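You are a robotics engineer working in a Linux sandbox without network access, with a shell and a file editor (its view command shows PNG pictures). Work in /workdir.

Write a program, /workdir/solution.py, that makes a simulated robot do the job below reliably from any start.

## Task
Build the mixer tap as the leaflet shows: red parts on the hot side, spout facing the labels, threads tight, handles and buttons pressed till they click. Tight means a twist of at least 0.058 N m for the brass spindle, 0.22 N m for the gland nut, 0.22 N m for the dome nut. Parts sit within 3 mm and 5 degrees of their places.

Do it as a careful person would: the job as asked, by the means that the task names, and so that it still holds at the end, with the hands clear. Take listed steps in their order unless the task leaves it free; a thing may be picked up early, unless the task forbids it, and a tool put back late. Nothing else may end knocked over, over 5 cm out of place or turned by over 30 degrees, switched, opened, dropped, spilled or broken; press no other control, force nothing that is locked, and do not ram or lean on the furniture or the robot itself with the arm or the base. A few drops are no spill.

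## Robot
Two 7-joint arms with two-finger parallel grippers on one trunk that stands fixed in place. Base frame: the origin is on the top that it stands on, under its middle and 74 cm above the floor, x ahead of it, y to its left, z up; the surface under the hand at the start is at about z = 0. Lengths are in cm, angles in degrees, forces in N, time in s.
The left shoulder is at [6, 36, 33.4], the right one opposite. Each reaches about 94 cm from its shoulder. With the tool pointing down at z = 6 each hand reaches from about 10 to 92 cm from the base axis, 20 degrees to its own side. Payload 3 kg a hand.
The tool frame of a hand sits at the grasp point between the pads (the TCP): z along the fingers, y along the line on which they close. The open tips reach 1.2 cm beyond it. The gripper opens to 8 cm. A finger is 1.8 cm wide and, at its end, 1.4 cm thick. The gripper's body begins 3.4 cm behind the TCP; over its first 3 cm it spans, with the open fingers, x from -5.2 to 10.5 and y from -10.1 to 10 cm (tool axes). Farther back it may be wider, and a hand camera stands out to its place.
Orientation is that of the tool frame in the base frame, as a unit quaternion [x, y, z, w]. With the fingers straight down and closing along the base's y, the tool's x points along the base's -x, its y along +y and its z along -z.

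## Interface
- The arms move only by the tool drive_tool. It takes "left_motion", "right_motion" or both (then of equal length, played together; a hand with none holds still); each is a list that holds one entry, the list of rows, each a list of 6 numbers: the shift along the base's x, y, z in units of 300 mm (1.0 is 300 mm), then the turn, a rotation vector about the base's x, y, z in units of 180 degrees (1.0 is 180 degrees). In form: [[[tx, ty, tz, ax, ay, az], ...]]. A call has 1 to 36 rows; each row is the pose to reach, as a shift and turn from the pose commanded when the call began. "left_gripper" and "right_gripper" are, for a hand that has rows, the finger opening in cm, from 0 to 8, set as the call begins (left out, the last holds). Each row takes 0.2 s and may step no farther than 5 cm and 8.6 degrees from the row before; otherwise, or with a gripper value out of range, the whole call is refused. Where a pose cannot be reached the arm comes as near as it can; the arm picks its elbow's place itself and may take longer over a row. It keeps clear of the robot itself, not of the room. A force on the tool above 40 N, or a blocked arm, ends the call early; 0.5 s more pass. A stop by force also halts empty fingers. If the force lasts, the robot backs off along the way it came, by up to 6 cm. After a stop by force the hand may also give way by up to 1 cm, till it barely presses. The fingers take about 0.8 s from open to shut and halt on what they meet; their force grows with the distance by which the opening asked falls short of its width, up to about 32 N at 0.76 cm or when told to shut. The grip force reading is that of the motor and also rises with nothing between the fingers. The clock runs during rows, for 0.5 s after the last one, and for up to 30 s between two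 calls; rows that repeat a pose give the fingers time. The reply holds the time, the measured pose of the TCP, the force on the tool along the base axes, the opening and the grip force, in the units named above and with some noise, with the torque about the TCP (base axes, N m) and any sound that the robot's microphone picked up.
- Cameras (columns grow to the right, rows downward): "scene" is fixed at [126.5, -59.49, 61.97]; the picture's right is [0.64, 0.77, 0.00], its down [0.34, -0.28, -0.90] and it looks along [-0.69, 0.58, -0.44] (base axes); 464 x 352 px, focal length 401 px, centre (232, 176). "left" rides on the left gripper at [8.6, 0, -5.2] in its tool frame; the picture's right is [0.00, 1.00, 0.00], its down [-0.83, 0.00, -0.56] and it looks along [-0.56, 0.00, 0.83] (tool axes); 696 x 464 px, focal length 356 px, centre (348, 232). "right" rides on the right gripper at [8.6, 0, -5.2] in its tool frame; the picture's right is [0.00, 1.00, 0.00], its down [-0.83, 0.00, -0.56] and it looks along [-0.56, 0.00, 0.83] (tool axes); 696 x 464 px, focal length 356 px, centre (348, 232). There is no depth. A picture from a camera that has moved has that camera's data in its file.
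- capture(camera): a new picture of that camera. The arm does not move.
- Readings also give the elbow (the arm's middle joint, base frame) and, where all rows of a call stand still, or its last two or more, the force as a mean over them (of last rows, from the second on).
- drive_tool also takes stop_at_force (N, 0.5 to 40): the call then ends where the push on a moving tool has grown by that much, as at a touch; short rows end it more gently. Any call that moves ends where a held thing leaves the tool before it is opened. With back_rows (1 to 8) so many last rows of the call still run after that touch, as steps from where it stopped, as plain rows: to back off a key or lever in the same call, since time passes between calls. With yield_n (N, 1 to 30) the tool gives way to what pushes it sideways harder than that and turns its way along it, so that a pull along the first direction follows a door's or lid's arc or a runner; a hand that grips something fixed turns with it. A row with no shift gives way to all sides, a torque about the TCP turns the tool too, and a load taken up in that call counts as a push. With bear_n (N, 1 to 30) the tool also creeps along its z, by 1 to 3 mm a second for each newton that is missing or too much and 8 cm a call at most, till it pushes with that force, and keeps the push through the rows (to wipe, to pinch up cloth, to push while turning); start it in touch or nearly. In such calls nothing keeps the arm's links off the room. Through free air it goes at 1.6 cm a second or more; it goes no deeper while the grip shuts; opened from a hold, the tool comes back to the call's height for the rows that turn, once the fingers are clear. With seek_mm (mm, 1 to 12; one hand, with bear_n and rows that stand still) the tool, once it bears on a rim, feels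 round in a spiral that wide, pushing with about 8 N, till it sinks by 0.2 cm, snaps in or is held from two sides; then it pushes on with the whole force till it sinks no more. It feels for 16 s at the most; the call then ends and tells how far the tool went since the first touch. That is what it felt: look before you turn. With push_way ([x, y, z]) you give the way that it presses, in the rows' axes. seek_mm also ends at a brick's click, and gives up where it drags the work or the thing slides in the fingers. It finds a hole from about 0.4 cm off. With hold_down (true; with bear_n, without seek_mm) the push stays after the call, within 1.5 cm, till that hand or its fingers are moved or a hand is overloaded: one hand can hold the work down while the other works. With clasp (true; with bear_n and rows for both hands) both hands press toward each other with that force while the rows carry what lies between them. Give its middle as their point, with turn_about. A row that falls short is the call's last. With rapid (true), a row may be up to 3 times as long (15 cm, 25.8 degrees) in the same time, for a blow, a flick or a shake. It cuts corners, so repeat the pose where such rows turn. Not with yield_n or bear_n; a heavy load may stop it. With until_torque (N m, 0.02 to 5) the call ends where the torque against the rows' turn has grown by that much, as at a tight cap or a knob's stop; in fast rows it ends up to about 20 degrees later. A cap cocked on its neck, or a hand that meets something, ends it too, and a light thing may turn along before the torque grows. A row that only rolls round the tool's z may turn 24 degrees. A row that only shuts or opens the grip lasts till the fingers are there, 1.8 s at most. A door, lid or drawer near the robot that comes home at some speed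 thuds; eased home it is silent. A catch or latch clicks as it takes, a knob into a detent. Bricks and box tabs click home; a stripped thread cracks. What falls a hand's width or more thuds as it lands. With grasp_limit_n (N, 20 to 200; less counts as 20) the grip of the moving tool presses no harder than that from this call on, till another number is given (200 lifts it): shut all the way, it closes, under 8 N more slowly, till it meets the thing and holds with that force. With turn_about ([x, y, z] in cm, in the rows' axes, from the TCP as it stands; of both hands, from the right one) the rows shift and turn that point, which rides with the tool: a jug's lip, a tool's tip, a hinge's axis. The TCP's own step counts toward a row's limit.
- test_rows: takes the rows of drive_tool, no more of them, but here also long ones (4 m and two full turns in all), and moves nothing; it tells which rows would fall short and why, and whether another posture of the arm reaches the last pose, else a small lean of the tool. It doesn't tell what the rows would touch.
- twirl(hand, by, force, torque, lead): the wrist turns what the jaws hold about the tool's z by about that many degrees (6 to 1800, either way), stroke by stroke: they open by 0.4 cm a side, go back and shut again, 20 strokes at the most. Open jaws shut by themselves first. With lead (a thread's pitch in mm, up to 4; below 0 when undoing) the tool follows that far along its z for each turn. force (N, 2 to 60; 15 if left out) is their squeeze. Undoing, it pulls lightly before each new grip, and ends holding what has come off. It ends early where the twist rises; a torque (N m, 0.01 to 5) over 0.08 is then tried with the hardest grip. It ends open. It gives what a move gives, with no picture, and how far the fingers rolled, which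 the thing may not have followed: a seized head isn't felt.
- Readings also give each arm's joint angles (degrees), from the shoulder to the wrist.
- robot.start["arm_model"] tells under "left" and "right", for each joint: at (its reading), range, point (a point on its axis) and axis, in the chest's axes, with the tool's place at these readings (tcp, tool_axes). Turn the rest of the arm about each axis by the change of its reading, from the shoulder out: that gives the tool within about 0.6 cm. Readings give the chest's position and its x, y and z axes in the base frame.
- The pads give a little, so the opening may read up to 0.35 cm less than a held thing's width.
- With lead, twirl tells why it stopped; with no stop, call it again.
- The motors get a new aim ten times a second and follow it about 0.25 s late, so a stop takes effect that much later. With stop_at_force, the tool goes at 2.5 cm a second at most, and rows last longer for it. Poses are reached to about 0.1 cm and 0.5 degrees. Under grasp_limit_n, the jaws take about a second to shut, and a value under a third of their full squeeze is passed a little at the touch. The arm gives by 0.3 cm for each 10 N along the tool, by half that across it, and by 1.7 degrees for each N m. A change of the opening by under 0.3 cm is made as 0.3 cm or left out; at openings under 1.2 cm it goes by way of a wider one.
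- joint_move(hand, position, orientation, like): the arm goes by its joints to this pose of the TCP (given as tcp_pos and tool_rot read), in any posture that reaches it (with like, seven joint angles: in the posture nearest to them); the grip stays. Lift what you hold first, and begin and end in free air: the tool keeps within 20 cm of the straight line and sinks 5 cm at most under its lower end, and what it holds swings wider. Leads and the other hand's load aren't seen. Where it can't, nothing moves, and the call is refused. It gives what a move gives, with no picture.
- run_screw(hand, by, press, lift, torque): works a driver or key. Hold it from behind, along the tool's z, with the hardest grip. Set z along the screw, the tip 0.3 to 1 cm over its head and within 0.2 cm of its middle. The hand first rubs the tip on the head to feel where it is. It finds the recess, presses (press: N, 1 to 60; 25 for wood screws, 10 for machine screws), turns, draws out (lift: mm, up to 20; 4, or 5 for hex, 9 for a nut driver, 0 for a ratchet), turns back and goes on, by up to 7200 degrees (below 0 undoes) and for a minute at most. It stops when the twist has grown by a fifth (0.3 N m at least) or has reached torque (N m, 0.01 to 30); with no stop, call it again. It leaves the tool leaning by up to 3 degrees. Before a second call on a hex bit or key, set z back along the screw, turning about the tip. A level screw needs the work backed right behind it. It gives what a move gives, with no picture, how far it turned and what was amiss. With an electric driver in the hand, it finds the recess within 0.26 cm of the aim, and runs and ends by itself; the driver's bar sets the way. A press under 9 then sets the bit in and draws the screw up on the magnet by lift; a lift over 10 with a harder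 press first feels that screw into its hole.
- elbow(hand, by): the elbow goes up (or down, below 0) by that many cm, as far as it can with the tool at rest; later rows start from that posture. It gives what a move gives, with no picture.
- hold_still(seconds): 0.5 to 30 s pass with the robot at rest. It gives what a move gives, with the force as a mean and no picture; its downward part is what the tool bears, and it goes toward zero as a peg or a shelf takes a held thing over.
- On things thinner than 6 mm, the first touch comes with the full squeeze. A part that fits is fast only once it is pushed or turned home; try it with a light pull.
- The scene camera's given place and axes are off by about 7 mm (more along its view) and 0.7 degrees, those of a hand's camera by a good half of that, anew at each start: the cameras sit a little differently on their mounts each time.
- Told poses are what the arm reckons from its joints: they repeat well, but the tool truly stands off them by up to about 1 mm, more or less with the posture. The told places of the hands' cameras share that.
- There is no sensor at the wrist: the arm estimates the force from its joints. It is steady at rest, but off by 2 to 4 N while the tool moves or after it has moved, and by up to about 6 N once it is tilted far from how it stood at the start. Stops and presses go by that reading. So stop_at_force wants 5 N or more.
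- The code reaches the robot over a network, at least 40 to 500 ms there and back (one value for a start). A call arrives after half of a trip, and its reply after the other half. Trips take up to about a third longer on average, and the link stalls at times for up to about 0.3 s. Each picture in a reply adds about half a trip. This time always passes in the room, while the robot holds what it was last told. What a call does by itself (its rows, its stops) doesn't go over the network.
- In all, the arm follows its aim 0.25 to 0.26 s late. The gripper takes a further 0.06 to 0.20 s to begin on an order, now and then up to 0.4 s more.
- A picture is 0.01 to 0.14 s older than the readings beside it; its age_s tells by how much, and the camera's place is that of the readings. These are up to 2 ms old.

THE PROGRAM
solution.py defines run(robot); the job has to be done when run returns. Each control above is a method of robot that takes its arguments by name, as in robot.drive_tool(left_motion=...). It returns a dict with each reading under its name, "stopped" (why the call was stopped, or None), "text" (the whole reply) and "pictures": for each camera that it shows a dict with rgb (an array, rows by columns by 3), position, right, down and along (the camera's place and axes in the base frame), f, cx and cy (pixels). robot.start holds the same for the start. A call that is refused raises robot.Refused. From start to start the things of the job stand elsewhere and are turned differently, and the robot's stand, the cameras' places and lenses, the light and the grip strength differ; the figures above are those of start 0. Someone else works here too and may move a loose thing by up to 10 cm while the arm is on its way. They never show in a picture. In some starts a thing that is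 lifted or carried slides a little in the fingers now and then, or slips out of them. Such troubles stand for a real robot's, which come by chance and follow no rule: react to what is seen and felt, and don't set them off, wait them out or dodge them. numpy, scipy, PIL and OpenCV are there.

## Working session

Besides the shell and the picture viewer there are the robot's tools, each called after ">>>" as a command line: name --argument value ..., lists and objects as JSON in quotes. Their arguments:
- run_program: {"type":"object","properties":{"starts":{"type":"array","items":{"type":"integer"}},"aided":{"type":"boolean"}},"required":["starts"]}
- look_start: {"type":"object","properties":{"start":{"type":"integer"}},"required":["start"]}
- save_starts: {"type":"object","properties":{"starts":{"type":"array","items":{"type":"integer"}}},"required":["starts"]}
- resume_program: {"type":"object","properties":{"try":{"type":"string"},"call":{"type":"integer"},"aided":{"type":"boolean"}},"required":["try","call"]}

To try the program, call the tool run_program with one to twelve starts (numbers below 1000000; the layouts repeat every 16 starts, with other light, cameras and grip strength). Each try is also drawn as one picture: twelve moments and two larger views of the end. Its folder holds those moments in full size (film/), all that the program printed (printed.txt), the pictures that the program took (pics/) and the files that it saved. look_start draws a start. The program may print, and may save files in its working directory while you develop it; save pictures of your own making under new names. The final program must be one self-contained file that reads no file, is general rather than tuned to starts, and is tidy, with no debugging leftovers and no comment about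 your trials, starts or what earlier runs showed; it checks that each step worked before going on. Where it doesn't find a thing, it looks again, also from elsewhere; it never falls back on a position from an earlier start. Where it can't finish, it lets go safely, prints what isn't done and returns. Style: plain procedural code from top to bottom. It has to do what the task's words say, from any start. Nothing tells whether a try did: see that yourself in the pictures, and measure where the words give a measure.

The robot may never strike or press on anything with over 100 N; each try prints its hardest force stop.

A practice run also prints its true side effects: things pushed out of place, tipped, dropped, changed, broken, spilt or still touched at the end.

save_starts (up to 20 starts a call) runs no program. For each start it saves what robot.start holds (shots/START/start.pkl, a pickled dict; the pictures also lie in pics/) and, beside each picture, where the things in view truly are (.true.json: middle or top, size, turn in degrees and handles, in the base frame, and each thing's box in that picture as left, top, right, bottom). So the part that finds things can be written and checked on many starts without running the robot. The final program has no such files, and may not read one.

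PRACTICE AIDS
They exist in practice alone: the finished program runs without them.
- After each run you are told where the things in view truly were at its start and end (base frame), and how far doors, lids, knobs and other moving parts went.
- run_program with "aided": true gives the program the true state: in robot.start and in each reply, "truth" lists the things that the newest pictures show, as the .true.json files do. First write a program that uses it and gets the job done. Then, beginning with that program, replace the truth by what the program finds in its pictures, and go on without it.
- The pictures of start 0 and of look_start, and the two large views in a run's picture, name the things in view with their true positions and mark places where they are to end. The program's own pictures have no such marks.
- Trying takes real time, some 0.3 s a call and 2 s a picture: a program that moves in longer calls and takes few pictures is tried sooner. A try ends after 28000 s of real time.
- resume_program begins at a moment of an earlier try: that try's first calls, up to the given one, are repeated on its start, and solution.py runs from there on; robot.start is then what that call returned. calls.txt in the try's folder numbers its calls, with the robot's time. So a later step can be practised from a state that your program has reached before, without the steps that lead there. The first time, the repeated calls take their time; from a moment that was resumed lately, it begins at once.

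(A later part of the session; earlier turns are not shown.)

View /workdir/v/a.png

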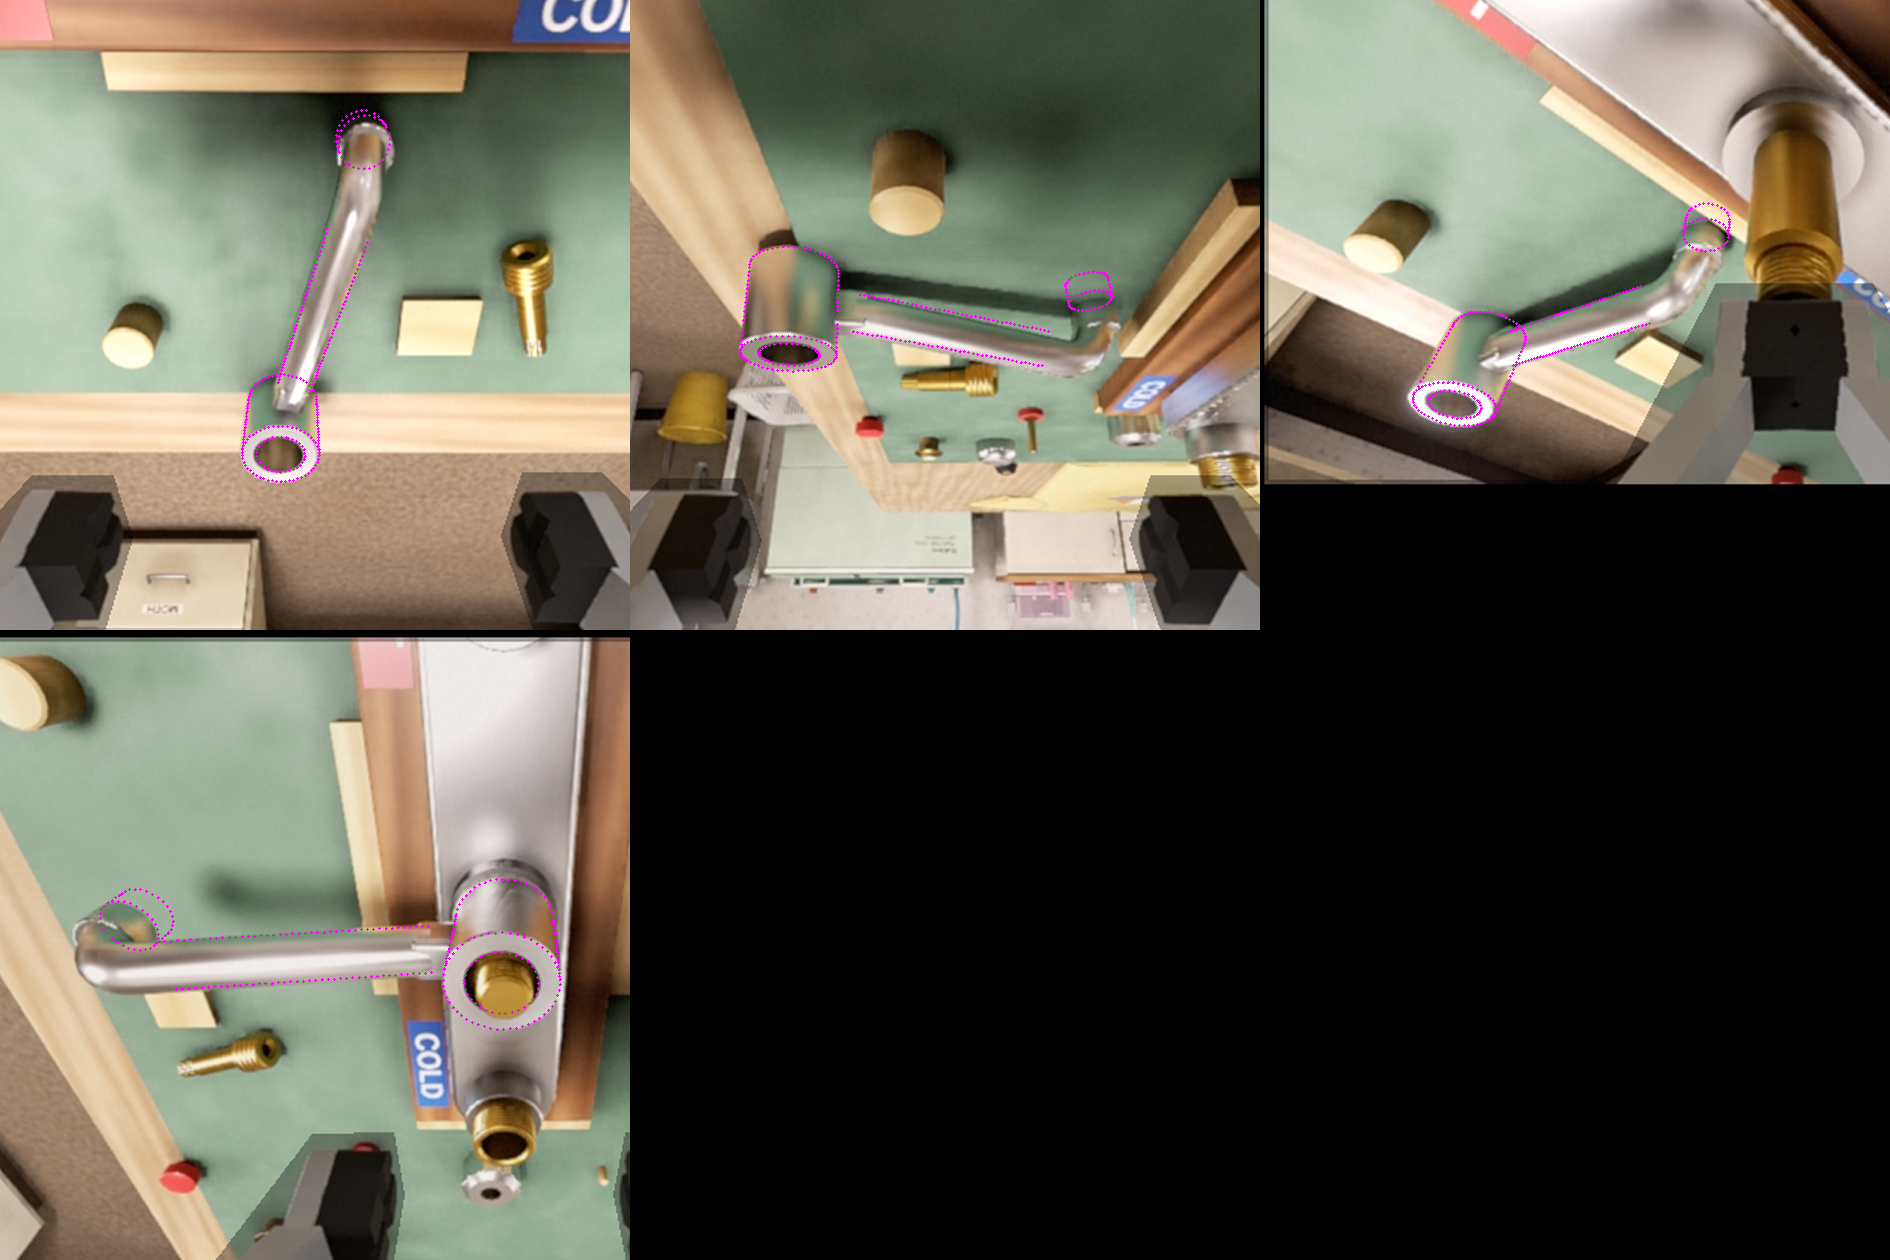

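```bash
cd /workdir && cat src/c_vision.py src/d_scene.py
```

```text
# ---------------------------------------------------------------- shapes

def solid(outline, origin=(0, 0, 0), frame=np.eye(3), rims=True):
    """A solid of revolution, with the points on its rims and faces that pictures are compared at."""
    corners = np.array(outline, float)
    sides = np.roll(corners, -1, 0) - corners
    normals = unit(sides[:, ::-1] * [-1, 1])
    rim, face = [np.zeros((0, 13))], []
    for (r, h), side, normal, before in zip(corners, sides, normals, np.roll(normals, 1, 0)):
        if rims and r > 0 and before[0] * normal[1] - before[1] * normal[0] < 0:
            a = np.linspace(0, 360, int(60 * r), endpoint=False)
            rim.append(np.c_[ring(r, h, a), ring(1, 0, a + 90), ring(*normal, a), ring(*before, a),
                             np.full(len(a), normal @ before < 0.85)])
        a = np.arange(0, 360, 30)
        middle = (r, h) + side / 2
        face.append(np.c_[ring(*middle, a), ring(*normal, a) * middle[0] * np.linalg.norm(side)])
    section = cv2.fillPoly(np.zeros((600, 150), np.uint8), [np.int32(np.round(corners * 50))], 1)
    section = cv2.erode(section, np.ones((3, 3)))
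    section[[0, -1]] = 0
    return dict(corners=corners, sides=sides, rim=np.vstack(rim), face=np.vstack(face), section=section,
                origin=np.array(origin, float), frame=frame)


def ring(r, h, degrees):
    a = np.radians(degrees)
    return np.c_[r * np.cos(a), r * np.sin(a), h + 0 * a]


def unhidden(piece, points, eye):
    rays = points[:, None] + unit(eye - points)[:, None] * np.arange(0.08, 4.5, 0.08)[:, None]
    r = np.minimum(np.hypot(rays[..., 0], rays[..., 1]) * 50 + 0.5, 149).astype(int)
    return ~piece["section"][np.clip(rays[..., 2] * 50 + 0.5, 0, 599).astype(int), r].any(1)


def contour(shape, eye):
    """Points and tangents of the edges that show from the eye, in the shape's own frame."""
    found = []
    for piece in shape:
        e = (eye - piece["origin"]) @ piece["frame"]
        rim = piece["rim"]
        rays = e - rim[:, :3]
        grazing = (rays * rim[:, 6:9]).sum(1) * (rays * rim[:, 9:12]).sum(1) < 0
        rows = [rim[grazing | (rim[:, 12] > 0), :6]]
        for (r, h), (dr, dh) in zip(piece["corners"], piece["sides"]):
            cosine = (r + dr / dh * (e[2] - h)) / np.hypot(e[0], e[1]) if dh < -0.25 else 1
            if abs(cosine) < 1:
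                s = np.arange(0.05, -dh, 0.1) / -dh
                for sign in (1, -1):
                    a = heading(e) + sign * np.degrees(np.arccos(cosine)) + 0 * s
                    rows.append(np.c_[ring(r + dr * s, h + dh * s, a), unit(ring(dr, dh, a))])
        rows = np.vstack(rows)
        rows = rows[unhidden(piece, rows[:, :3], e)]
        found.append(np.c_[rows[:, :3] @ piece["frame"].T + piece["origin"], rows[:, 3:] @ piece["frame"].T])
    found = np.vstack(found)
    return found[:, :3], found[:, 3:]


def surface(shape, eye):
    """Points on the faces of the shape's first piece that show from the eye, with their apparent areas."""
    face = shape[0]["face"]
    area = (unit(eye - face[:, :3]) * face[:, 3:]).sum(1)
    keep = (area > 0) & unhidden(shape[0], face[:, :3], eye)
    return face[keep, :3], area[keep]


def add_shapes():
    for kind in KINDS.values():
        kind["shape"] = [solid(kind["outline"])]
        kind["radius"], kind["height"] = np.max(kind["outline"], 0)
    tube = solid([(0, 7.6), (0.78, 7.6), (0.78, 0), (0, 0)], (3, 0, 1.88), turn([0, 1, 0], 80.6), rims=False)
    KINDS["spout"]["shape"].append(tube)


def body_shape():
    bore = [(1.05, 1.3), (1.36, 1.3), (1.36, 0), (1.05, 0)]
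    post = [(0, 5.1), (0.69, 5.1), (0.69, 3.85), (1.08, 3.85), (1.08, 0), (0, 0)]
    return [solid(bore, SITES[site] + UP * (RIM - 1.3)) for site in ("hot", "cold")] + [solid(post, UP * BAR)]


# ---------------------------------------------------------------- pictures

def camera_pose(picture):
    """The tool's pose as the picture tells it."""
    axes = Rotation.from_matrix(np.c_[picture["right"], picture["down"], picture["along"]]).as_matrix()
    R = axes @ MOUNT_AXES.T
    return np.array(picture["position"], float) - R @ MOUNT, R


def edge_map(rgb, blur):
    """The direction of the edge at each pixel, as a double angle, with a length of up to 1."""
    soft = cv2.GaussianBlur(rgb, (0, 0), blur)
    light = cv2.GaussianBlur(rgb.mean(2), (0, 0), 4 * blur)[..., None] + 25
    gx, gy = (cv2.Sobel(soft, cv2.CV_32F, *d, scale=blur / 8) / light for d in ((1, 0), (0, 1)))
    xx, xy, yy = (gx * gx).sum(2), (gx * gy).sum(2), (gy * gy).sum(2)
    return np.dstack([xx - yy, 2 * xy]) / (xx + yy + 0.06 ** 2)[..., None]


def colour_map(rgb):
    """The index in COLOURS of each pixel."""
    hue, saturation, value = cv2.split(cv2.cvtColor(cv2.GaussianBlur(rgb, (0, 0), 0.8), cv2.COLOR_RGB2HSV))
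    around = cv2.blur(value, (71, 71))
    green = (hue > 80) & (hue < 190) & (saturation > 0.1)
    tests = [(abs(wrap(hue + 4)) < 13) & (saturation > 0.35) & (value > 30),
             (abs(hue - 217) < 22) & (saturation > 0.35) & (value > 30),
             (abs(hue - 45) < 13) & (saturation > 0.55) & (value > 0.4 * around),
             (value < 0.45 * around) & ~(green & (saturation > 0.3) & (value > 20)),
             (saturation < 0.3) & ~green]
    return np.select(tests, [1, 2, 3, 4, 5]).astype(np.uint8)


def view_of(hand, picture, distance):
    """Prepares a picture of things that lie about that far from the camera."""
    p, R = camera_pose(picture)
    rgb = np.float32(picture["rgb"])
    view = dict(hand=hand, p=p - bias[hand], R=R, f=picture["f"], rgb=rgb, colours=colour_map(rgb),
                centre=np.array([picture["cx"], picture["cy"]]) - 0.5, free=np.zeros(rgb.shape[:2], np.uint8),
                edges=edge_map(rgb, 1.0), broad=edge_map(rgb, 0.12 * picture["f"] / distance))
    view["free"][3:-3, 3:-3] = 1
    for side in (1, -1):
        finger = np.array([(x, side * (gap(hand) / 2 + y), z) for x in (-1.0, 1.0)
                           for y, z in ((-0.05, 1.3), (1.5, 1.3), (-0.05, -1), (0.4, -3.4), (3, -3.4))])
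        cv2.fillConvexPoly(view["free"], cv2.convexHull(np.int32(project(view, finger @ R.T + view["p"]))), 0)
    return view


def look(robot, hand, distance):
    return view_of(hand, robot.capture(camera=hand)["pictures"][hand], distance)


def eye_of(view):
    return view["p"] + view["R"] @ (MOUNT + mounts[view["hand"]][3:])


def project(view, points):
    roll = Rotation.from_rotvec(mounts[view["hand"]][:3], degrees=True).as_matrix()
    q = (points - eye_of(view)) @ (view["R"] @ MOUNT_AXES @ roll)
    return q[..., :2] / np.maximum(q[..., 2:], 0.5) * view["f"] + view["centre"]


def sample(image, pixels):
    mode = cv2.INTER_NEAREST if image.dtype == np.uint8 else cv2.INTER_LINEAR
    return cv2.remap(image, np.float32(pixels), None, mode)


def seen_contour(view, shape, p, R, thin=1):
    """The contour's points in the shape's frame, their pixels and the normals there."""
    points, tangents = (a[::thin] for a in contour(shape, (eye_of(view) - p) @ R))
    pixels = project(view, points @ R.T + p)
    along = unit(project(view, (points + 0.01 * tangents) @ R.T + p) - pixels)
    return points, pixels, along[:, ::-1] * [1, -1]


def showing(views, p, count=4):
    """The views that show this place best."""
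    views = [v for v in views if sample(v["free"], project(v, p[None, None]))[0, 0]]
    return sorted(views, key=lambda v: np.linalg.norm(project(v, p) - v["centre"]))[:count]


# ---------------------------------------------------------------- matching shapes to pictures

def match(views, shape, colour, p, R, shifts=None):
    """How well edges and colour agree with the shape at this pose (0 to 1 each), or at each shift from it."""
    edges, thin = ("edges", 1) if shifts is None else ("broad", 3)
    shifts = np.zeros((1, 3)) if shifts is None else shifts
    sums = np.zeros((4, len(shifts)))
    for view in views:
        points, _, normals = seen_contour(view, shape, p, R, thin)
        pixels = project(view, points @ R.T + p + shifts[:, None])
        free = sample(view["free"], pixels)
        double = np.c_[normals[:, 0] ** 2 - normals[:, 1] ** 2, 2 * normals[:, 0] * normals[:, 1]]
        sums[0] += (np.einsum("snk,nk->sn", sample(view[edges], pixels), double) * free).mean(1)
        sums[1] += free.mean(1)
        if colour:
            points, area = surface(shape, (eye_of(view) - p) @ R)
            pixels = project(view, points @ R.T + p + shifts[:, None])
            weight = sample(view["free"], pixels) * area / area.sum()
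            sums[2] += (weight * (sample(view["colours"], pixels) == COLOURS.index(colour))).sum(1)
            sums[3] += weight.sum(1)
    hidden = 0.4 * (len(views) - sums[1])
    return (sums[0] + 0.15 * hidden) / (sums[1] + hidden), sums[2] / np.maximum(sums[3], 0.6)


def grid(reach, pitch, heights):
    steps = np.arange(-reach, reach + 0.01, pitch)
    return np.stack(np.meshgrid(steps, steps, heights), -1).reshape(-1, 3)


def nearest_edges(view, pixels, normals, reach):
    """The edge found within reach pixels along each normal, and how clear it is."""
    steps = np.arange(-reach - 1, reach + 1.01, 0.5)
    line = sample(view["rgb"], pixels[:, None] + normals[:, None] * steps[:, None])
    slope = np.linalg.norm(line[:, 2:] - line[:, :-2], axis=2) / (line.mean((1, 2))[:, None] + 25)
    slope = cv2.GaussianBlur(slope, (5, 1), 1.0)
    before, here, after, steps = slope[:, :-2], slope[:, 1:-1], slope[:, 2:], steps[2:-2]
    merit = (here >= before) * (here > after) * np.minimum(here, 0.4) * np.exp(-1.5 * (steps / reach) ** 2)
    best = np.arange(len(pixels)), merit.argmax(1)
    bend = np.minimum(before - 2 * here + after, -1e-6)
    offset = steps[best[1]] + 0.25 * np.clip((before - after) / bend, -1, 1)[best]
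    clear = np.clip((here[best] - 0.04) / 0.15, 0, 1) * (merit[best] > 0) * sample(view["free"], pixels[None])[0]
    return pixels + normals * offset[:, None], clear


def fit(views, shape, p, R, doubt, pivot, reaches=(6, 4, 3, 2), axes=np.eye(3)):
    """Moves a pose till its contours lie on the edges in the views.

    doubt: how far it may shift along and turn about the axes; six more numbers free the camera's mount too.
    """
    doubt = np.array(doubt, float)
    hand = views[0]["hand"]
    mount = mounts[hand].copy()

    def pose(x):
        x = x * doubt
        if len(x) > 6:
            mounts[hand] = mount + x[6:]
        spin = Rotation.from_rotvec(axes @ x[3:6], degrees=True).as_matrix()
        return pivot + spin @ (p - pivot) + axes @ x[:3], spin @ R

    def misfit(x, marks):
        q, Q = pose(x)
        gaps = [clear * ((project(view, points @ Q.T + q) - edge) * normals).sum(1)
                for view, points, normals, edge, clear in marks]
        return np.concatenate(gaps + [x])

    x = np.zeros(len(doubt))
    for reach in reaches:
        marks = []
        for view in views:
            points, pixels, normals = seen_contour(view, shape, *pose(x))
            marks.append((view, points, normals, *nearest_edges(view, pixels, normals, reach)))
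        x = least_squares(misfit, x, args=(marks,), loss="cauchy", f_scale=reach / 4, max_nfev=8).x
    return pose(x)


# ---------------------------------------------------------------- finding things

def level_plane(level):
    """The cells of a map of the table, 4 to the cm, as points at this level."""
    return np.stack(np.meshgrid(np.arange(400) / 4, np.arange(640) / 4 - 80, [level]), -1)[:, :, 0]


def spots(views, colour, size, level, count, within=1):
    """The places at this level where most edges of this colour show."""
    plane = level_plane(level)
    found, seen = np.zeros((2, *plane.shape[:2]), np.float32)
    for view in views:
        pixels = project(view, plane)
        free = sample(view["free"], pixels)
        edgy = np.linalg.norm(sample(view["broad"], pixels), axis=2)
        found += free * edgy * (sample(view["colours"], pixels) == COLOURS.index(colour))
        seen += free
    density = cv2.GaussianBlur(found / np.maximum(seen, 1), (0, 0), 4 * size) * within
    places = []
    while len(places) < count and density.max() > 0.008:
        row, column = np.unravel_index(density.argmax(), density.shape)
        places.append(plane[row, column])
        cv2.circle(density, (int(column), int(row)), int(10 * size), 0, -1)
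    return places


def find_body(views):
    """The rough pose of the tap body, from its red and blue labels and its rims."""
    shape, shifts, best = body_shape(), grid(1.8, 0.2, [-0.4, 0, 0.4]), (0.2, None)
    for red in spots(views, "red", 1.5, BOARD, 5):
        for blue in spots(views, "blue", 1.5, BOARD, 4):
            if abs(np.linalg.norm(blue - red) - 20.3) < 2.5:
                for twist in (-4, -2, 0, 2, 4):
                    R = turn(UP, heading(blue - red) - 90 + twist)
                    p = (red + blue) / 2 - R @ [3.8, 0, BOARD]
                    near = showing(views, p + UP * RIM, 2)
                    scores = np.array([match([view], shape, None, p, R, shifts)[0] for view in near])
                    if near and scores.max(1).mean() > best[0]:
                        best = scores.max(1).mean(), (p + shifts[scores.argmax(1)].mean(0) * [1, 1, 0], R)
    return best[1]


def calibrate(hand, views, p, R):
    """Measures the camera's seat on its mount and the body's pose together; False if they do not agree."""
    shape, shifts = body_shape(), grid(2.0, 0.125, [-0.6, -0.3, 0, 0.3, 0.6])
    marks = np.array([SITES["hot"] + UP * RIM, SITES["cold"] + UP * RIM, UP * POST])
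    mounts[hand] = np.zeros(6)
    seen = [project(view, marks @ R.T + p + shifts[match([view], shape, None, p, R, shifts)[0].argmax()])
            for view in views]

    def misfit(x):
        mounts[hand] = x[3:] * 0.4
        placed = marks @ (turn(UP, x[2]) @ R).T + p + [x[0], x[1], 0]
        return np.concatenate([(project(view, placed) - pixels).ravel() for view, pixels in zip(views, seen)] + [x])

    x = least_squares(misfit, least_squares(misfit, np.zeros(9), loss="soft_l1").x, loss="cauchy", f_scale=2).x
    misfit(x)
    p, R = p + [x[0], x[1], 0], turn(UP, x[2]) @ R
    body[hand] = fit(views, shape, p, R, [0.5, 0.5, 0.02, 0.02, 0.02, 2] + [0.4] * 6, p + UP * RIM, (5, 4, 3, 2, 2))
    return match(views, shape, None, *body[hand])[0][0] > 0.4


def find_leaflet(views):
    """Finds the leaflet's foot: a line 42 cm long with paper behind it and bare table before it."""
    plane = level_plane(TABLE)
    paper, seen = np.zeros((2, *plane.shape[:2]), np.float32)
    for view in views:
        pixels = project(view, plane)
        rgb, free = sample(view["rgb"], pixels), sample(view["free"], pixels)
        paper += free * (0.35 - np.clip((rgb[..., 0] - rgb[..., 2]) / (rgb.max(2) + 10), 0, 0.4))
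        seen += free
    paper = cv2.GaussianBlur(paper / np.maximum(seen, 1), (0, 0), 1.5)
    feet = np.stack(np.meshgrid(np.arange(24, 40, 0.5), np.arange(-36, 36.0)), -1).reshape(-1, 1, 2)
    best = -np.inf
    for yaw in np.arange(-20, 20.1, 1.5):
        front, along = turn(UP, yaw)[:2, :2].T
        line = feet + np.arange(-20.5, 21)[:, None] * along
        behind, before = (sample(paper, (line + d * front + [0, 80]) * 4) for d in (-0.7, 0.7))
        scores = (behind - before).mean(1)
        if scores.max() > best:
            best = scores.max()
            leaflet.update(foot=np.append(feet[scores.argmax(), 0], TABLE), R=turn(UP, yaw))
    return best > 0.08


def middle(part):
    return part["p"] + part["R"][:, 2] * KINDS[part["kind"]]["height"] / 2


def depth_below(kind, R):
    """How far a part in this attitude reaches below its foot."""
    r, h = np.transpose(KINDS[kind]["outline"])
    return np.max(r * np.hypot(R[2, 0], R[2, 1]) - h * R[2, 2])


def attitudes(kind):
    """The ways a part may rest, in lists from the likely to the unlikely."""
    def tipped(tilt, pitch):
        return [turn(UP, yaw) @ turn([0, 1, 0], tilt) for yaw in range(0, 360, pitch)]
    if kind == "spout":
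        return [tipped(-4, 5) + tipped(-18, 5), [R @ turn([1, 0, 0], a) for a in (85, -85) for R in tipped(0, 8)]]
    if kind == "spindle":
        return [tipped(96, 12), [np.eye(3)] + tipped(84, 12) + tipped(108, 12)]
    if kind in ("washer", "seal"):
        return [[np.eye(3)], tipped(22, 45)]
    if "valve" in kind:
        return [[np.eye(3)], tipped(22, 45), tipped(104, 12)]
    return [[np.eye(3)], tipped(22, 45), tipped(180, 360) + tipped(55, 30) + tipped(90, 20) + tipped(155, 60)]


def judged(views, kind, p, R):
    """The part at this pose, with a score for how well the views bear it out."""
    edges, colour = match(views, KINDS[kind]["shape"], KINDS[kind]["colour"], p, R)
    return dict(kind=kind, p=p, R=R, state="loose", score=edges[0] + 0.4 * min(colour[0] * 2, 1) - 0.4)


def refined(views, kind, p, R, reaches):
    pivot = middle(dict(kind=kind, p=p, R=R))
    return judged(views, kind, *fit(views, KINDS[kind]["shape"], p, R, [0.5, 0.5, 0.2, 6, 6, 6], pivot, reaches))


def try_spot(views, kind, spot, rotations, levels):
    """The best reading of what lies at the spot as a part of this kind."""
    spec, best = KINDS[kind], (-np.inf,)
    views = showing(views, spot, 3)
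    if not views:
        return None
    shifts = grid(1.5, 0.25, levels)
    if kind == "spout" and rotations[0][2, 2] > 0.5:
        shifts = grid(2.0, 0.25, levels)
        hubs = match(views, spec["shape"][:1], None, spot * [1, 1, 0], np.eye(3), shifts)[0]
        if hubs.max() < 0.25:
            return None
        spot, shifts = spot + shifts[hubs.argmax()], grid(0.75, 0.25, levels)
    for R in rotations:
        p = (spot - R[:, 2] * spec["height"] / 2) * [1, 1, 0] + UP * depth_below(kind, R)
        edges, colour = match(views, spec["shape"], spec["colour"], p + shifts.mean(0), R, shifts - shifts.mean(0))
        scores = edges + 0.3 * colour
        if scores.max() > best[0]:
            best = scores.max(), p + shifts[scores.argmax()], R
    return refined(views, kind, *best[1:], (3, 2, 2))


def on_body(hand, offset):
    p, R = body[hand]
    return p + R @ offset


def open_ground():
    """Where on the map a missing part could be: on or near the mat, off the tap, the leaflet and known parts."""
    x, y, _ = np.moveaxis((level_plane(0) - body["right"][0]) @ body["right"][1], -1, 0)
    return (widened(obstacle_map(), 0.5) <= MAT + 0.01) & (abs(x - 4) < 24) & (abs(y) < 50)


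def missing(kind):
    return sum(name == kind for name, _ in STEPS) - sum(part["kind"] == kind for part in parts)


def find_parts(views):
    """Adds the missing parts that the views show, the plainest first."""
    for tier, enough in ((0, 0.42), (1, 0.42), (2, 0.42), (0, 0.3), (1, 0.3)):
        for kind, spec in KINDS.items():
            if not missing(kind) or tier >= len(attitudes(kind)):
                continue
            levels = [TABLE, 0.45, MAT] + [PEG] * (kind in ("washer", "packing", "seal"))
            readings = [try_spot(views, kind, spot, attitudes(kind)[tier], levels)
                        for spot in spots(views, spec["colour"], 0.9, 2.2, 24, open_ground())]
            for part in sorted(filter(None, readings), key=lambda part: -part["score"]):
                if missing(kind) and part["score"] > enough and height_at(open_ground(), middle(part)):
                    parts.append(part)
```

```bash
cd /workdir && cat src/e_clear.py src/f_look.py
```

```text
# ---------------------------------------------------------------- keeping clear

def block(xs, ys, zs):
    """Points that fill a box."""
    spans = [np.linspace(a, b, int(abs(b - a) / 1.4) + 2) for a, b in (xs, ys, zs)]
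    return np.stack(np.meshgrid(*spans), -1).reshape(-1, 3)


def hand_points(opening):
    """The fingers, palm, camera and wrist in the tool frame, all but the fingertips a little oversize."""
    finger = np.vstack([block((-0.9, 0.9), (0, 1.4), (-0.9, TIP)), block((-1, 1), (0.4, 2.9), (-3.4, -2.6))])
    finger = finger + [0, opening / 2, 0]
    return np.vstack([finger, finger * [1, -1, 1], block((-2.1, 2.1), (-10.2, 10.2), (-3.2, -3.1)),
                      block((7.4, 10.6), (-1.5, 1.5), (-4.1, -4.0)), block((-5.3, 7.4), (-1.6, 1.6), (-4.8, -4.7)),
                      ring(6, -9, np.arange(0, 360, 20)), ring(9, -18, np.arange(0, 360, 20))])


def bulk(part):
    """Points on the part's outside, in the frame that its pose is given in."""
    corners = np.array(KINDS[part["kind"]]["outline"])
    points = [ring(r, h, np.arange(0, 360, 30)) for r, h in corners]
    if part["kind"] == "spout":
        points += [block((u, u + 1), (-0.8, 0.8), (2.2 + u / 6, 2.3 + u / 6)) for u in range(2, 12)]
        points += [block((12, 14.6), (-1, 1), (-0.5, 4))]
    return np.vstack(points) @ part["R"].T + part["p"]


def cells(points):
    """Where points lie on a map of the table, 4 cells to the cm."""
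    return np.int32(np.round((points[..., :2] - [0, -80]) * 4))


def stamp(chart, points):
    layer = cv2.fillConvexPoly(np.zeros_like(chart), cv2.convexHull(cells(points)), float(points[:, 2].max()))
    np.maximum(chart, layer, out=chart)


def height_at(chart, points):
    x, y = np.moveaxis(cells(points), -1, 0)
    return chart[np.clip(y, 0, chart.shape[0] - 1), np.clip(x, 0, chart.shape[1] - 1)]


def fixture_map():
    """How high the mat, the board with its rails and the tap's bar stand."""
    chart = np.zeros((640, 400), np.float32)
    p, R = body["right"][0] * [1, 1, 0], turn(UP, heading(body["right"][1][:, 0]))
    for xs, ys, top in (((-11, 21), (-38, 38), MAT), ((-6, 6), (-5.6, 5.6), BOARD), ((-4.9, 4.9), (-14.8, 14.8), BOARD),
                        ((-2.3, 2.3), (-12.3, 12.3), BAR)):
        stamp(chart, block(xs, ys, (top, top)) @ R.T + p)
    return chart


def obstacle_map(skip=None):
    """How high everything stands, but for the part to skip and those in the hands."""
    chart = fixture_map()
    for site, radius, top in (("hot", 1.4, RIM), ("cold", 1.4, RIM), ("post", 1.1, POST)):
        stamp(chart, ring(radius, top, np.arange(0, 360, 30)) + on_body("right", SITES[site]) * [1, 1, 0])
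    for part in parts:
        if part is not skip and part["state"] not in SIDE:
            points = bulk(part)
            reach = (points - part["p"]) @ part["R"][:, 0] * (part["kind"] == "spout")
            for piece in (points[reach < 1.9], points[(reach > 1.9) & (reach < 3.1)],
                          points[(reach > 2.9) & (reach < 7.1)], points[reach > 6.9]):
                if len(piece):
                    stamp(chart, piece)
    for bump in bumps:
        stamp(chart, ring(0.4, 0, np.arange(0, 360, 60)) + bump)
    ahead, beside, _ = np.moveaxis((level_plane(TABLE) - leaflet["foot"]) @ leaflet["R"], -1, 0)
    slope = np.clip((0.5 - ahead) * 2.1, 0, 28) * (abs(beside) < 22)
    return np.maximum(chart, np.float32(slope))


def widened(chart, margin):
    return cv2.dilate(chart, cv2.getStructuringElement(cv2.MORPH_ELLIPSE, (int(8 * margin) + 1,) * 2))


def intrusion(chart, points, poses):
    """For each pose, how deep the points would reach into what stands on the map."""
    placed = points @ np.array([R.T for _, R in poses]) + np.array([p for p, _ in poses])[:, None]
    return (height_at(chart, placed) - placed[..., 2]).max(1)


def crowding(chart, points, poses):
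    """A cost for each pose: 0 with room to spare, over 10 where it would touch something."""
    return sum(weight * np.clip(intrusion(widened(chart, margin), points, poses) * 5, 0, 1)
               for margin, weight in ((0, 20), (0.25, 5), (0.5, 2), (1, 1), (1.75, 0.5)))


def strain(hand, p, R):
    """A cost that grows as the pose nears the limits of the arm."""
    reach = np.linalg.norm((p - 21 * R[:, 2])[:2] - SHOULDER * [1, SIDE[hand]])
    twist = abs(wrist_angle(hand, p, R) - WRIST_MIDDLE)
    return 2 * max(0, reach - 76) + max(0, 27 - reach) + max(0, twist - 145) / 2


def held(hand):
    return next((part for part in parts if part["state"] == hand), None)


def travel(robot, hand, p, R, grip=None):
    """Goes to a pose over whatever is in the way, no higher than it has to."""
    part = held(hand)
    points = np.vstack([hand_points(max(gap(hand), grip or 0))] + ([bulk(part)] if part else []))
    chart = widened(obstacle_map(), 1.75)
    for _ in range(4):
        p0, R0 = aim[hand]
        for height in np.arange(min(p0[2], p[2]), 40):
            start, end = (p0 + UP * max(0, height - p0[2]), R0), (p + UP * max(0, height - p[2]), R)
            if intrusion(chart, points, [start] + path(hand, start, end, 1.5)).max() < -1.2:
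                break
        goals = [start] * 2 * int(height > p0[2]) + [end] * 2 * int(height > p[2]) + [(p, R)]
        if play(robot, {hand: route(hand, goals, 3.5 if part else 4.8)}, {hand: grip}):
            return
        if "left the tool" not in str(now["stopped"]):
            break
        check_grip(hand)
    raise Trouble("the %s hand did not get to its place" % hand)


def park(robot, hand):
    p = np.array([46.0, 47 * SIDE[hand], 30])
    if np.linalg.norm(aim[hand][0] - p) > 2:
        travel(robot, hand, p, down())


def free_place(hand):
    """A roomy place on the mat, on this hand's side."""
    chart = obstacle_map()
    chart[chart < MAT] = BOARD
    room = np.minimum(cv2.distanceTransform(np.uint8(chart < 1.5), cv2.DIST_L2, 5) / 4,
                      cv2.distanceTransform(np.uint8(chart < 5), cv2.DIST_L2, 5) / 4 - 7)
    places = np.array([on_body(hand, (x, y * SIDE[hand], MAT)) for x in range(-4, 13) for y in range(18, 35)])
    return places[height_at(room, places).argmax()]


# ---------------------------------------------------------------- looking about

def look_pose(target, yaw, lean, distance):
    R = down(yaw, lean)
    return target - R @ (MOUNT + distance * MOUNT_AXES[:, 2]), R


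def survey(robot, sweep):
    """Pictures of the whole work area from both hands; each further sweep looks from other places."""
    dx, dy = ((0, 0), (-2, 6), (-1, -5))[sweep % 3]
    views = []
    for x, y, lean in ((42, -43, 34), (52, -43, 26), (64, -43, 15), (64, -19, 15), (52, -19, 26), (42, -19, 34)):
        eyes = dict(right=np.array([x + dx, y + dy, 31]), left=np.array([x + dx, y + dy + 48, 31]))
        play(robot, {hand: route(hand, [look_pose(eyes[hand], 0, lean, 0)]) for hand in SIDE}, dict(left=8, right=8))
        views += [look(robot, hand, 29) for hand in SIDE]
    return views


def measure_body(robot, hand, p, R):
    """Looks at the tap body from all round, closely and from afar, to calibrate this hand's camera on it."""
    yaw, half = heading(R[:, 0]), -90 * SIDE[hand]
    views = []
    for site, spin, lean, distance in (("post", 0, 30, 22), ("hot", 0, 0, 15), ("cold", 0, 0, 15),
                                       ("post", half, 0, 17), ("cold", 2 * half, 0, 15), ("hot", 2 * half, 0, 15),
                                       ("post", 2 * half, 20, 21)):
        travel(robot, hand, *look_pose(p + R @ SITES[site] + UP * (RIM + 0.5), yaw + spin, lean, distance), 8)
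        views.append(look(robot, hand, distance))
    return calibrate(hand, views, p, R)


def get_bearings(robot):
    """Finds the tap body, the leaflet and the parts."""
    for hand in SIDE:
        resync(hand)
        bias[hand] = camera_pose(robot.start["pictures"][hand])[0] - tcp(hand)
    for sweep in range(3):
        mounts.update(left=np.zeros(6), right=np.zeros(6))
        views = survey(robot, sweep)
        rough = find_body(views)
        if rough is None or not find_leaflet(views):
            continue
        body.update(left=rough, right=rough)
        for hand in ("right", "left"):
            park(robot, OTHER[hand])
            if not measure_body(robot, hand, *rough):
                break
        else:
            find_leaflet(views)
            return find_parts(views)
    raise Trouble("the tap body and the leaflet were not made out")


def search(robot, kind):
    """Forgets where the loose parts were and looks for them anew, till one of this kind shows."""
    for sweep in range(1, 4):
        for hand in SIDE:
            park(robot, hand)
        views = survey(robot, sweep)
        parts[:] = [part for part in parts if part["state"] == "fitted"]
        find_parts(views)
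        if any(part["kind"] == kind and part["state"] == "loose" for part in parts):
            return
    raise Trouble("no %s is to be seen" % kind)


def close_views(robot, hand, part, yaw):
    """Two pictures of the part from near by and from different sides, ending about at this yaw."""
    chart = obstacle_map(part)
    spout = part["kind"] == "spout"
    target = middle(part) + part["R"][:, 0] * 5 * spout
    options = [(yaw + spin, lean, distance + 5 * spout) for spin in range(-180, 180, 30)
               for lean in (0, 14, 28) for distance in (16, 20, 25)]
    poses = [look_pose(target, *option) for option in options]
    sights = np.array([-R @ MOUNT_AXES[:, 2] for _, R in poses])
    rays = target + sights[:, None] * np.arange(2, 16, 0.5)[:, None]
    hidden = (height_at(widened(chart, 1), rays) > rays[..., 2]).any(1)
    costs = 8 * hidden + 10 * (intrusion(widened(obstacle_map(), 1.75), hand_points(8), poses) > -1.2)
    costs = costs + [strain(hand, *pose) + abs(wrap(spin - yaw)) / 60 + distance / 6
                     for pose, (spin, _, distance) in zip(poses, options)]
    apart = np.degrees(np.arccos(np.clip(sights @ sights.T, -1, 1)))
    steep = np.array([lean for _, lean, _ in options]) / 28
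    pairs = (costs - steep)[:, None] + (costs + steep) + np.maximum(0, 27 - apart) / 3
    views = []
    for k in np.unravel_index(pairs.argmin(), pairs.shape):
        travel(robot, hand, *poses[k], 8)
        views.append(look(robot, hand, options[k][2]))
    return views


def locate(robot, hand, part, yaw):
    """Measures the part's pose from near by; False if it is not where it was."""
    kind = part["kind"]
    views = close_views(robot, hand, part, yaw)
    spot, level = middle(part), part["p"][2] - depth_below(kind, part["R"])
    levels = level + np.array([-0.5, -0.25, 0, 0.25, 0.5])
    readings = [try_spot(views, kind, spot, rotations, levels) for rotations in [[part["R"]]] + attitudes(kind)]
    for reading, odds in zip(readings, (0, 0, 0.03, 0.06)):
        if reading:
            reading["score"] -= odds
    best = max(filter(None, readings), key=lambda reading: reading["score"], default=None)
    if not best or best["score"] < 0.3:
        return False
    part.update(best)
    for axis in (UP, -UP):
        if kind != "spout" and angle(part["R"][:, 2], axis) < 6:
            R = swing(part["R"][:, 2], axis) @ part["R"]
            part.update(p=middle(part) - R[:, 2] * KINDS[kind]["height"] / 2, R=R)
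    return True


def look_in_hand(robot, hand):
    """Measures how the part sits between the fingers."""
    part = held(hand)
    kind, spec = part["kind"], KINDS[part["kind"]]
    view = look(robot, hand, 11)
    P, Q = view["p"], view["R"]

    def reading(p, R, reaches):
        p, R = fit([view], spec["shape"], p, R, [0.05, 0.02, 0.03, 0.5, 2, 0.5], P, reaches, Q)
        return judged([view], kind, p, R)

    best = reading(P + Q @ part["p"], Q @ part["R"], (6, 4, 3, 2))
    if best["score"] < 0.4:
        shifts = np.array([(x, 0, z) for x in np.arange(-0.8, 0.81, 0.1) for z in np.arange(-0.5, 0.91, 0.1)]) @ Q.T
        for tilt in range(-40, 41, 8):
            spin = Q @ turn([0, 1, 0], tilt)
            p, R = P + spin @ part["p"], spin @ part["R"]
            p = p + shifts[match([view], spec["shape"], None, p, R, shifts)[0].argmax()]
            other = reading(p, R, (4, 3, 2))
            best = other if other["score"] > best["score"] + 0.08 else best
    if best["score"] < 0.12:
        raise Trouble("the %s is not seen in the hand" % kind)
    part.update(p=(best["p"] - P) @ Q, R=Q.T @ best["R"], score=best["score"])
```

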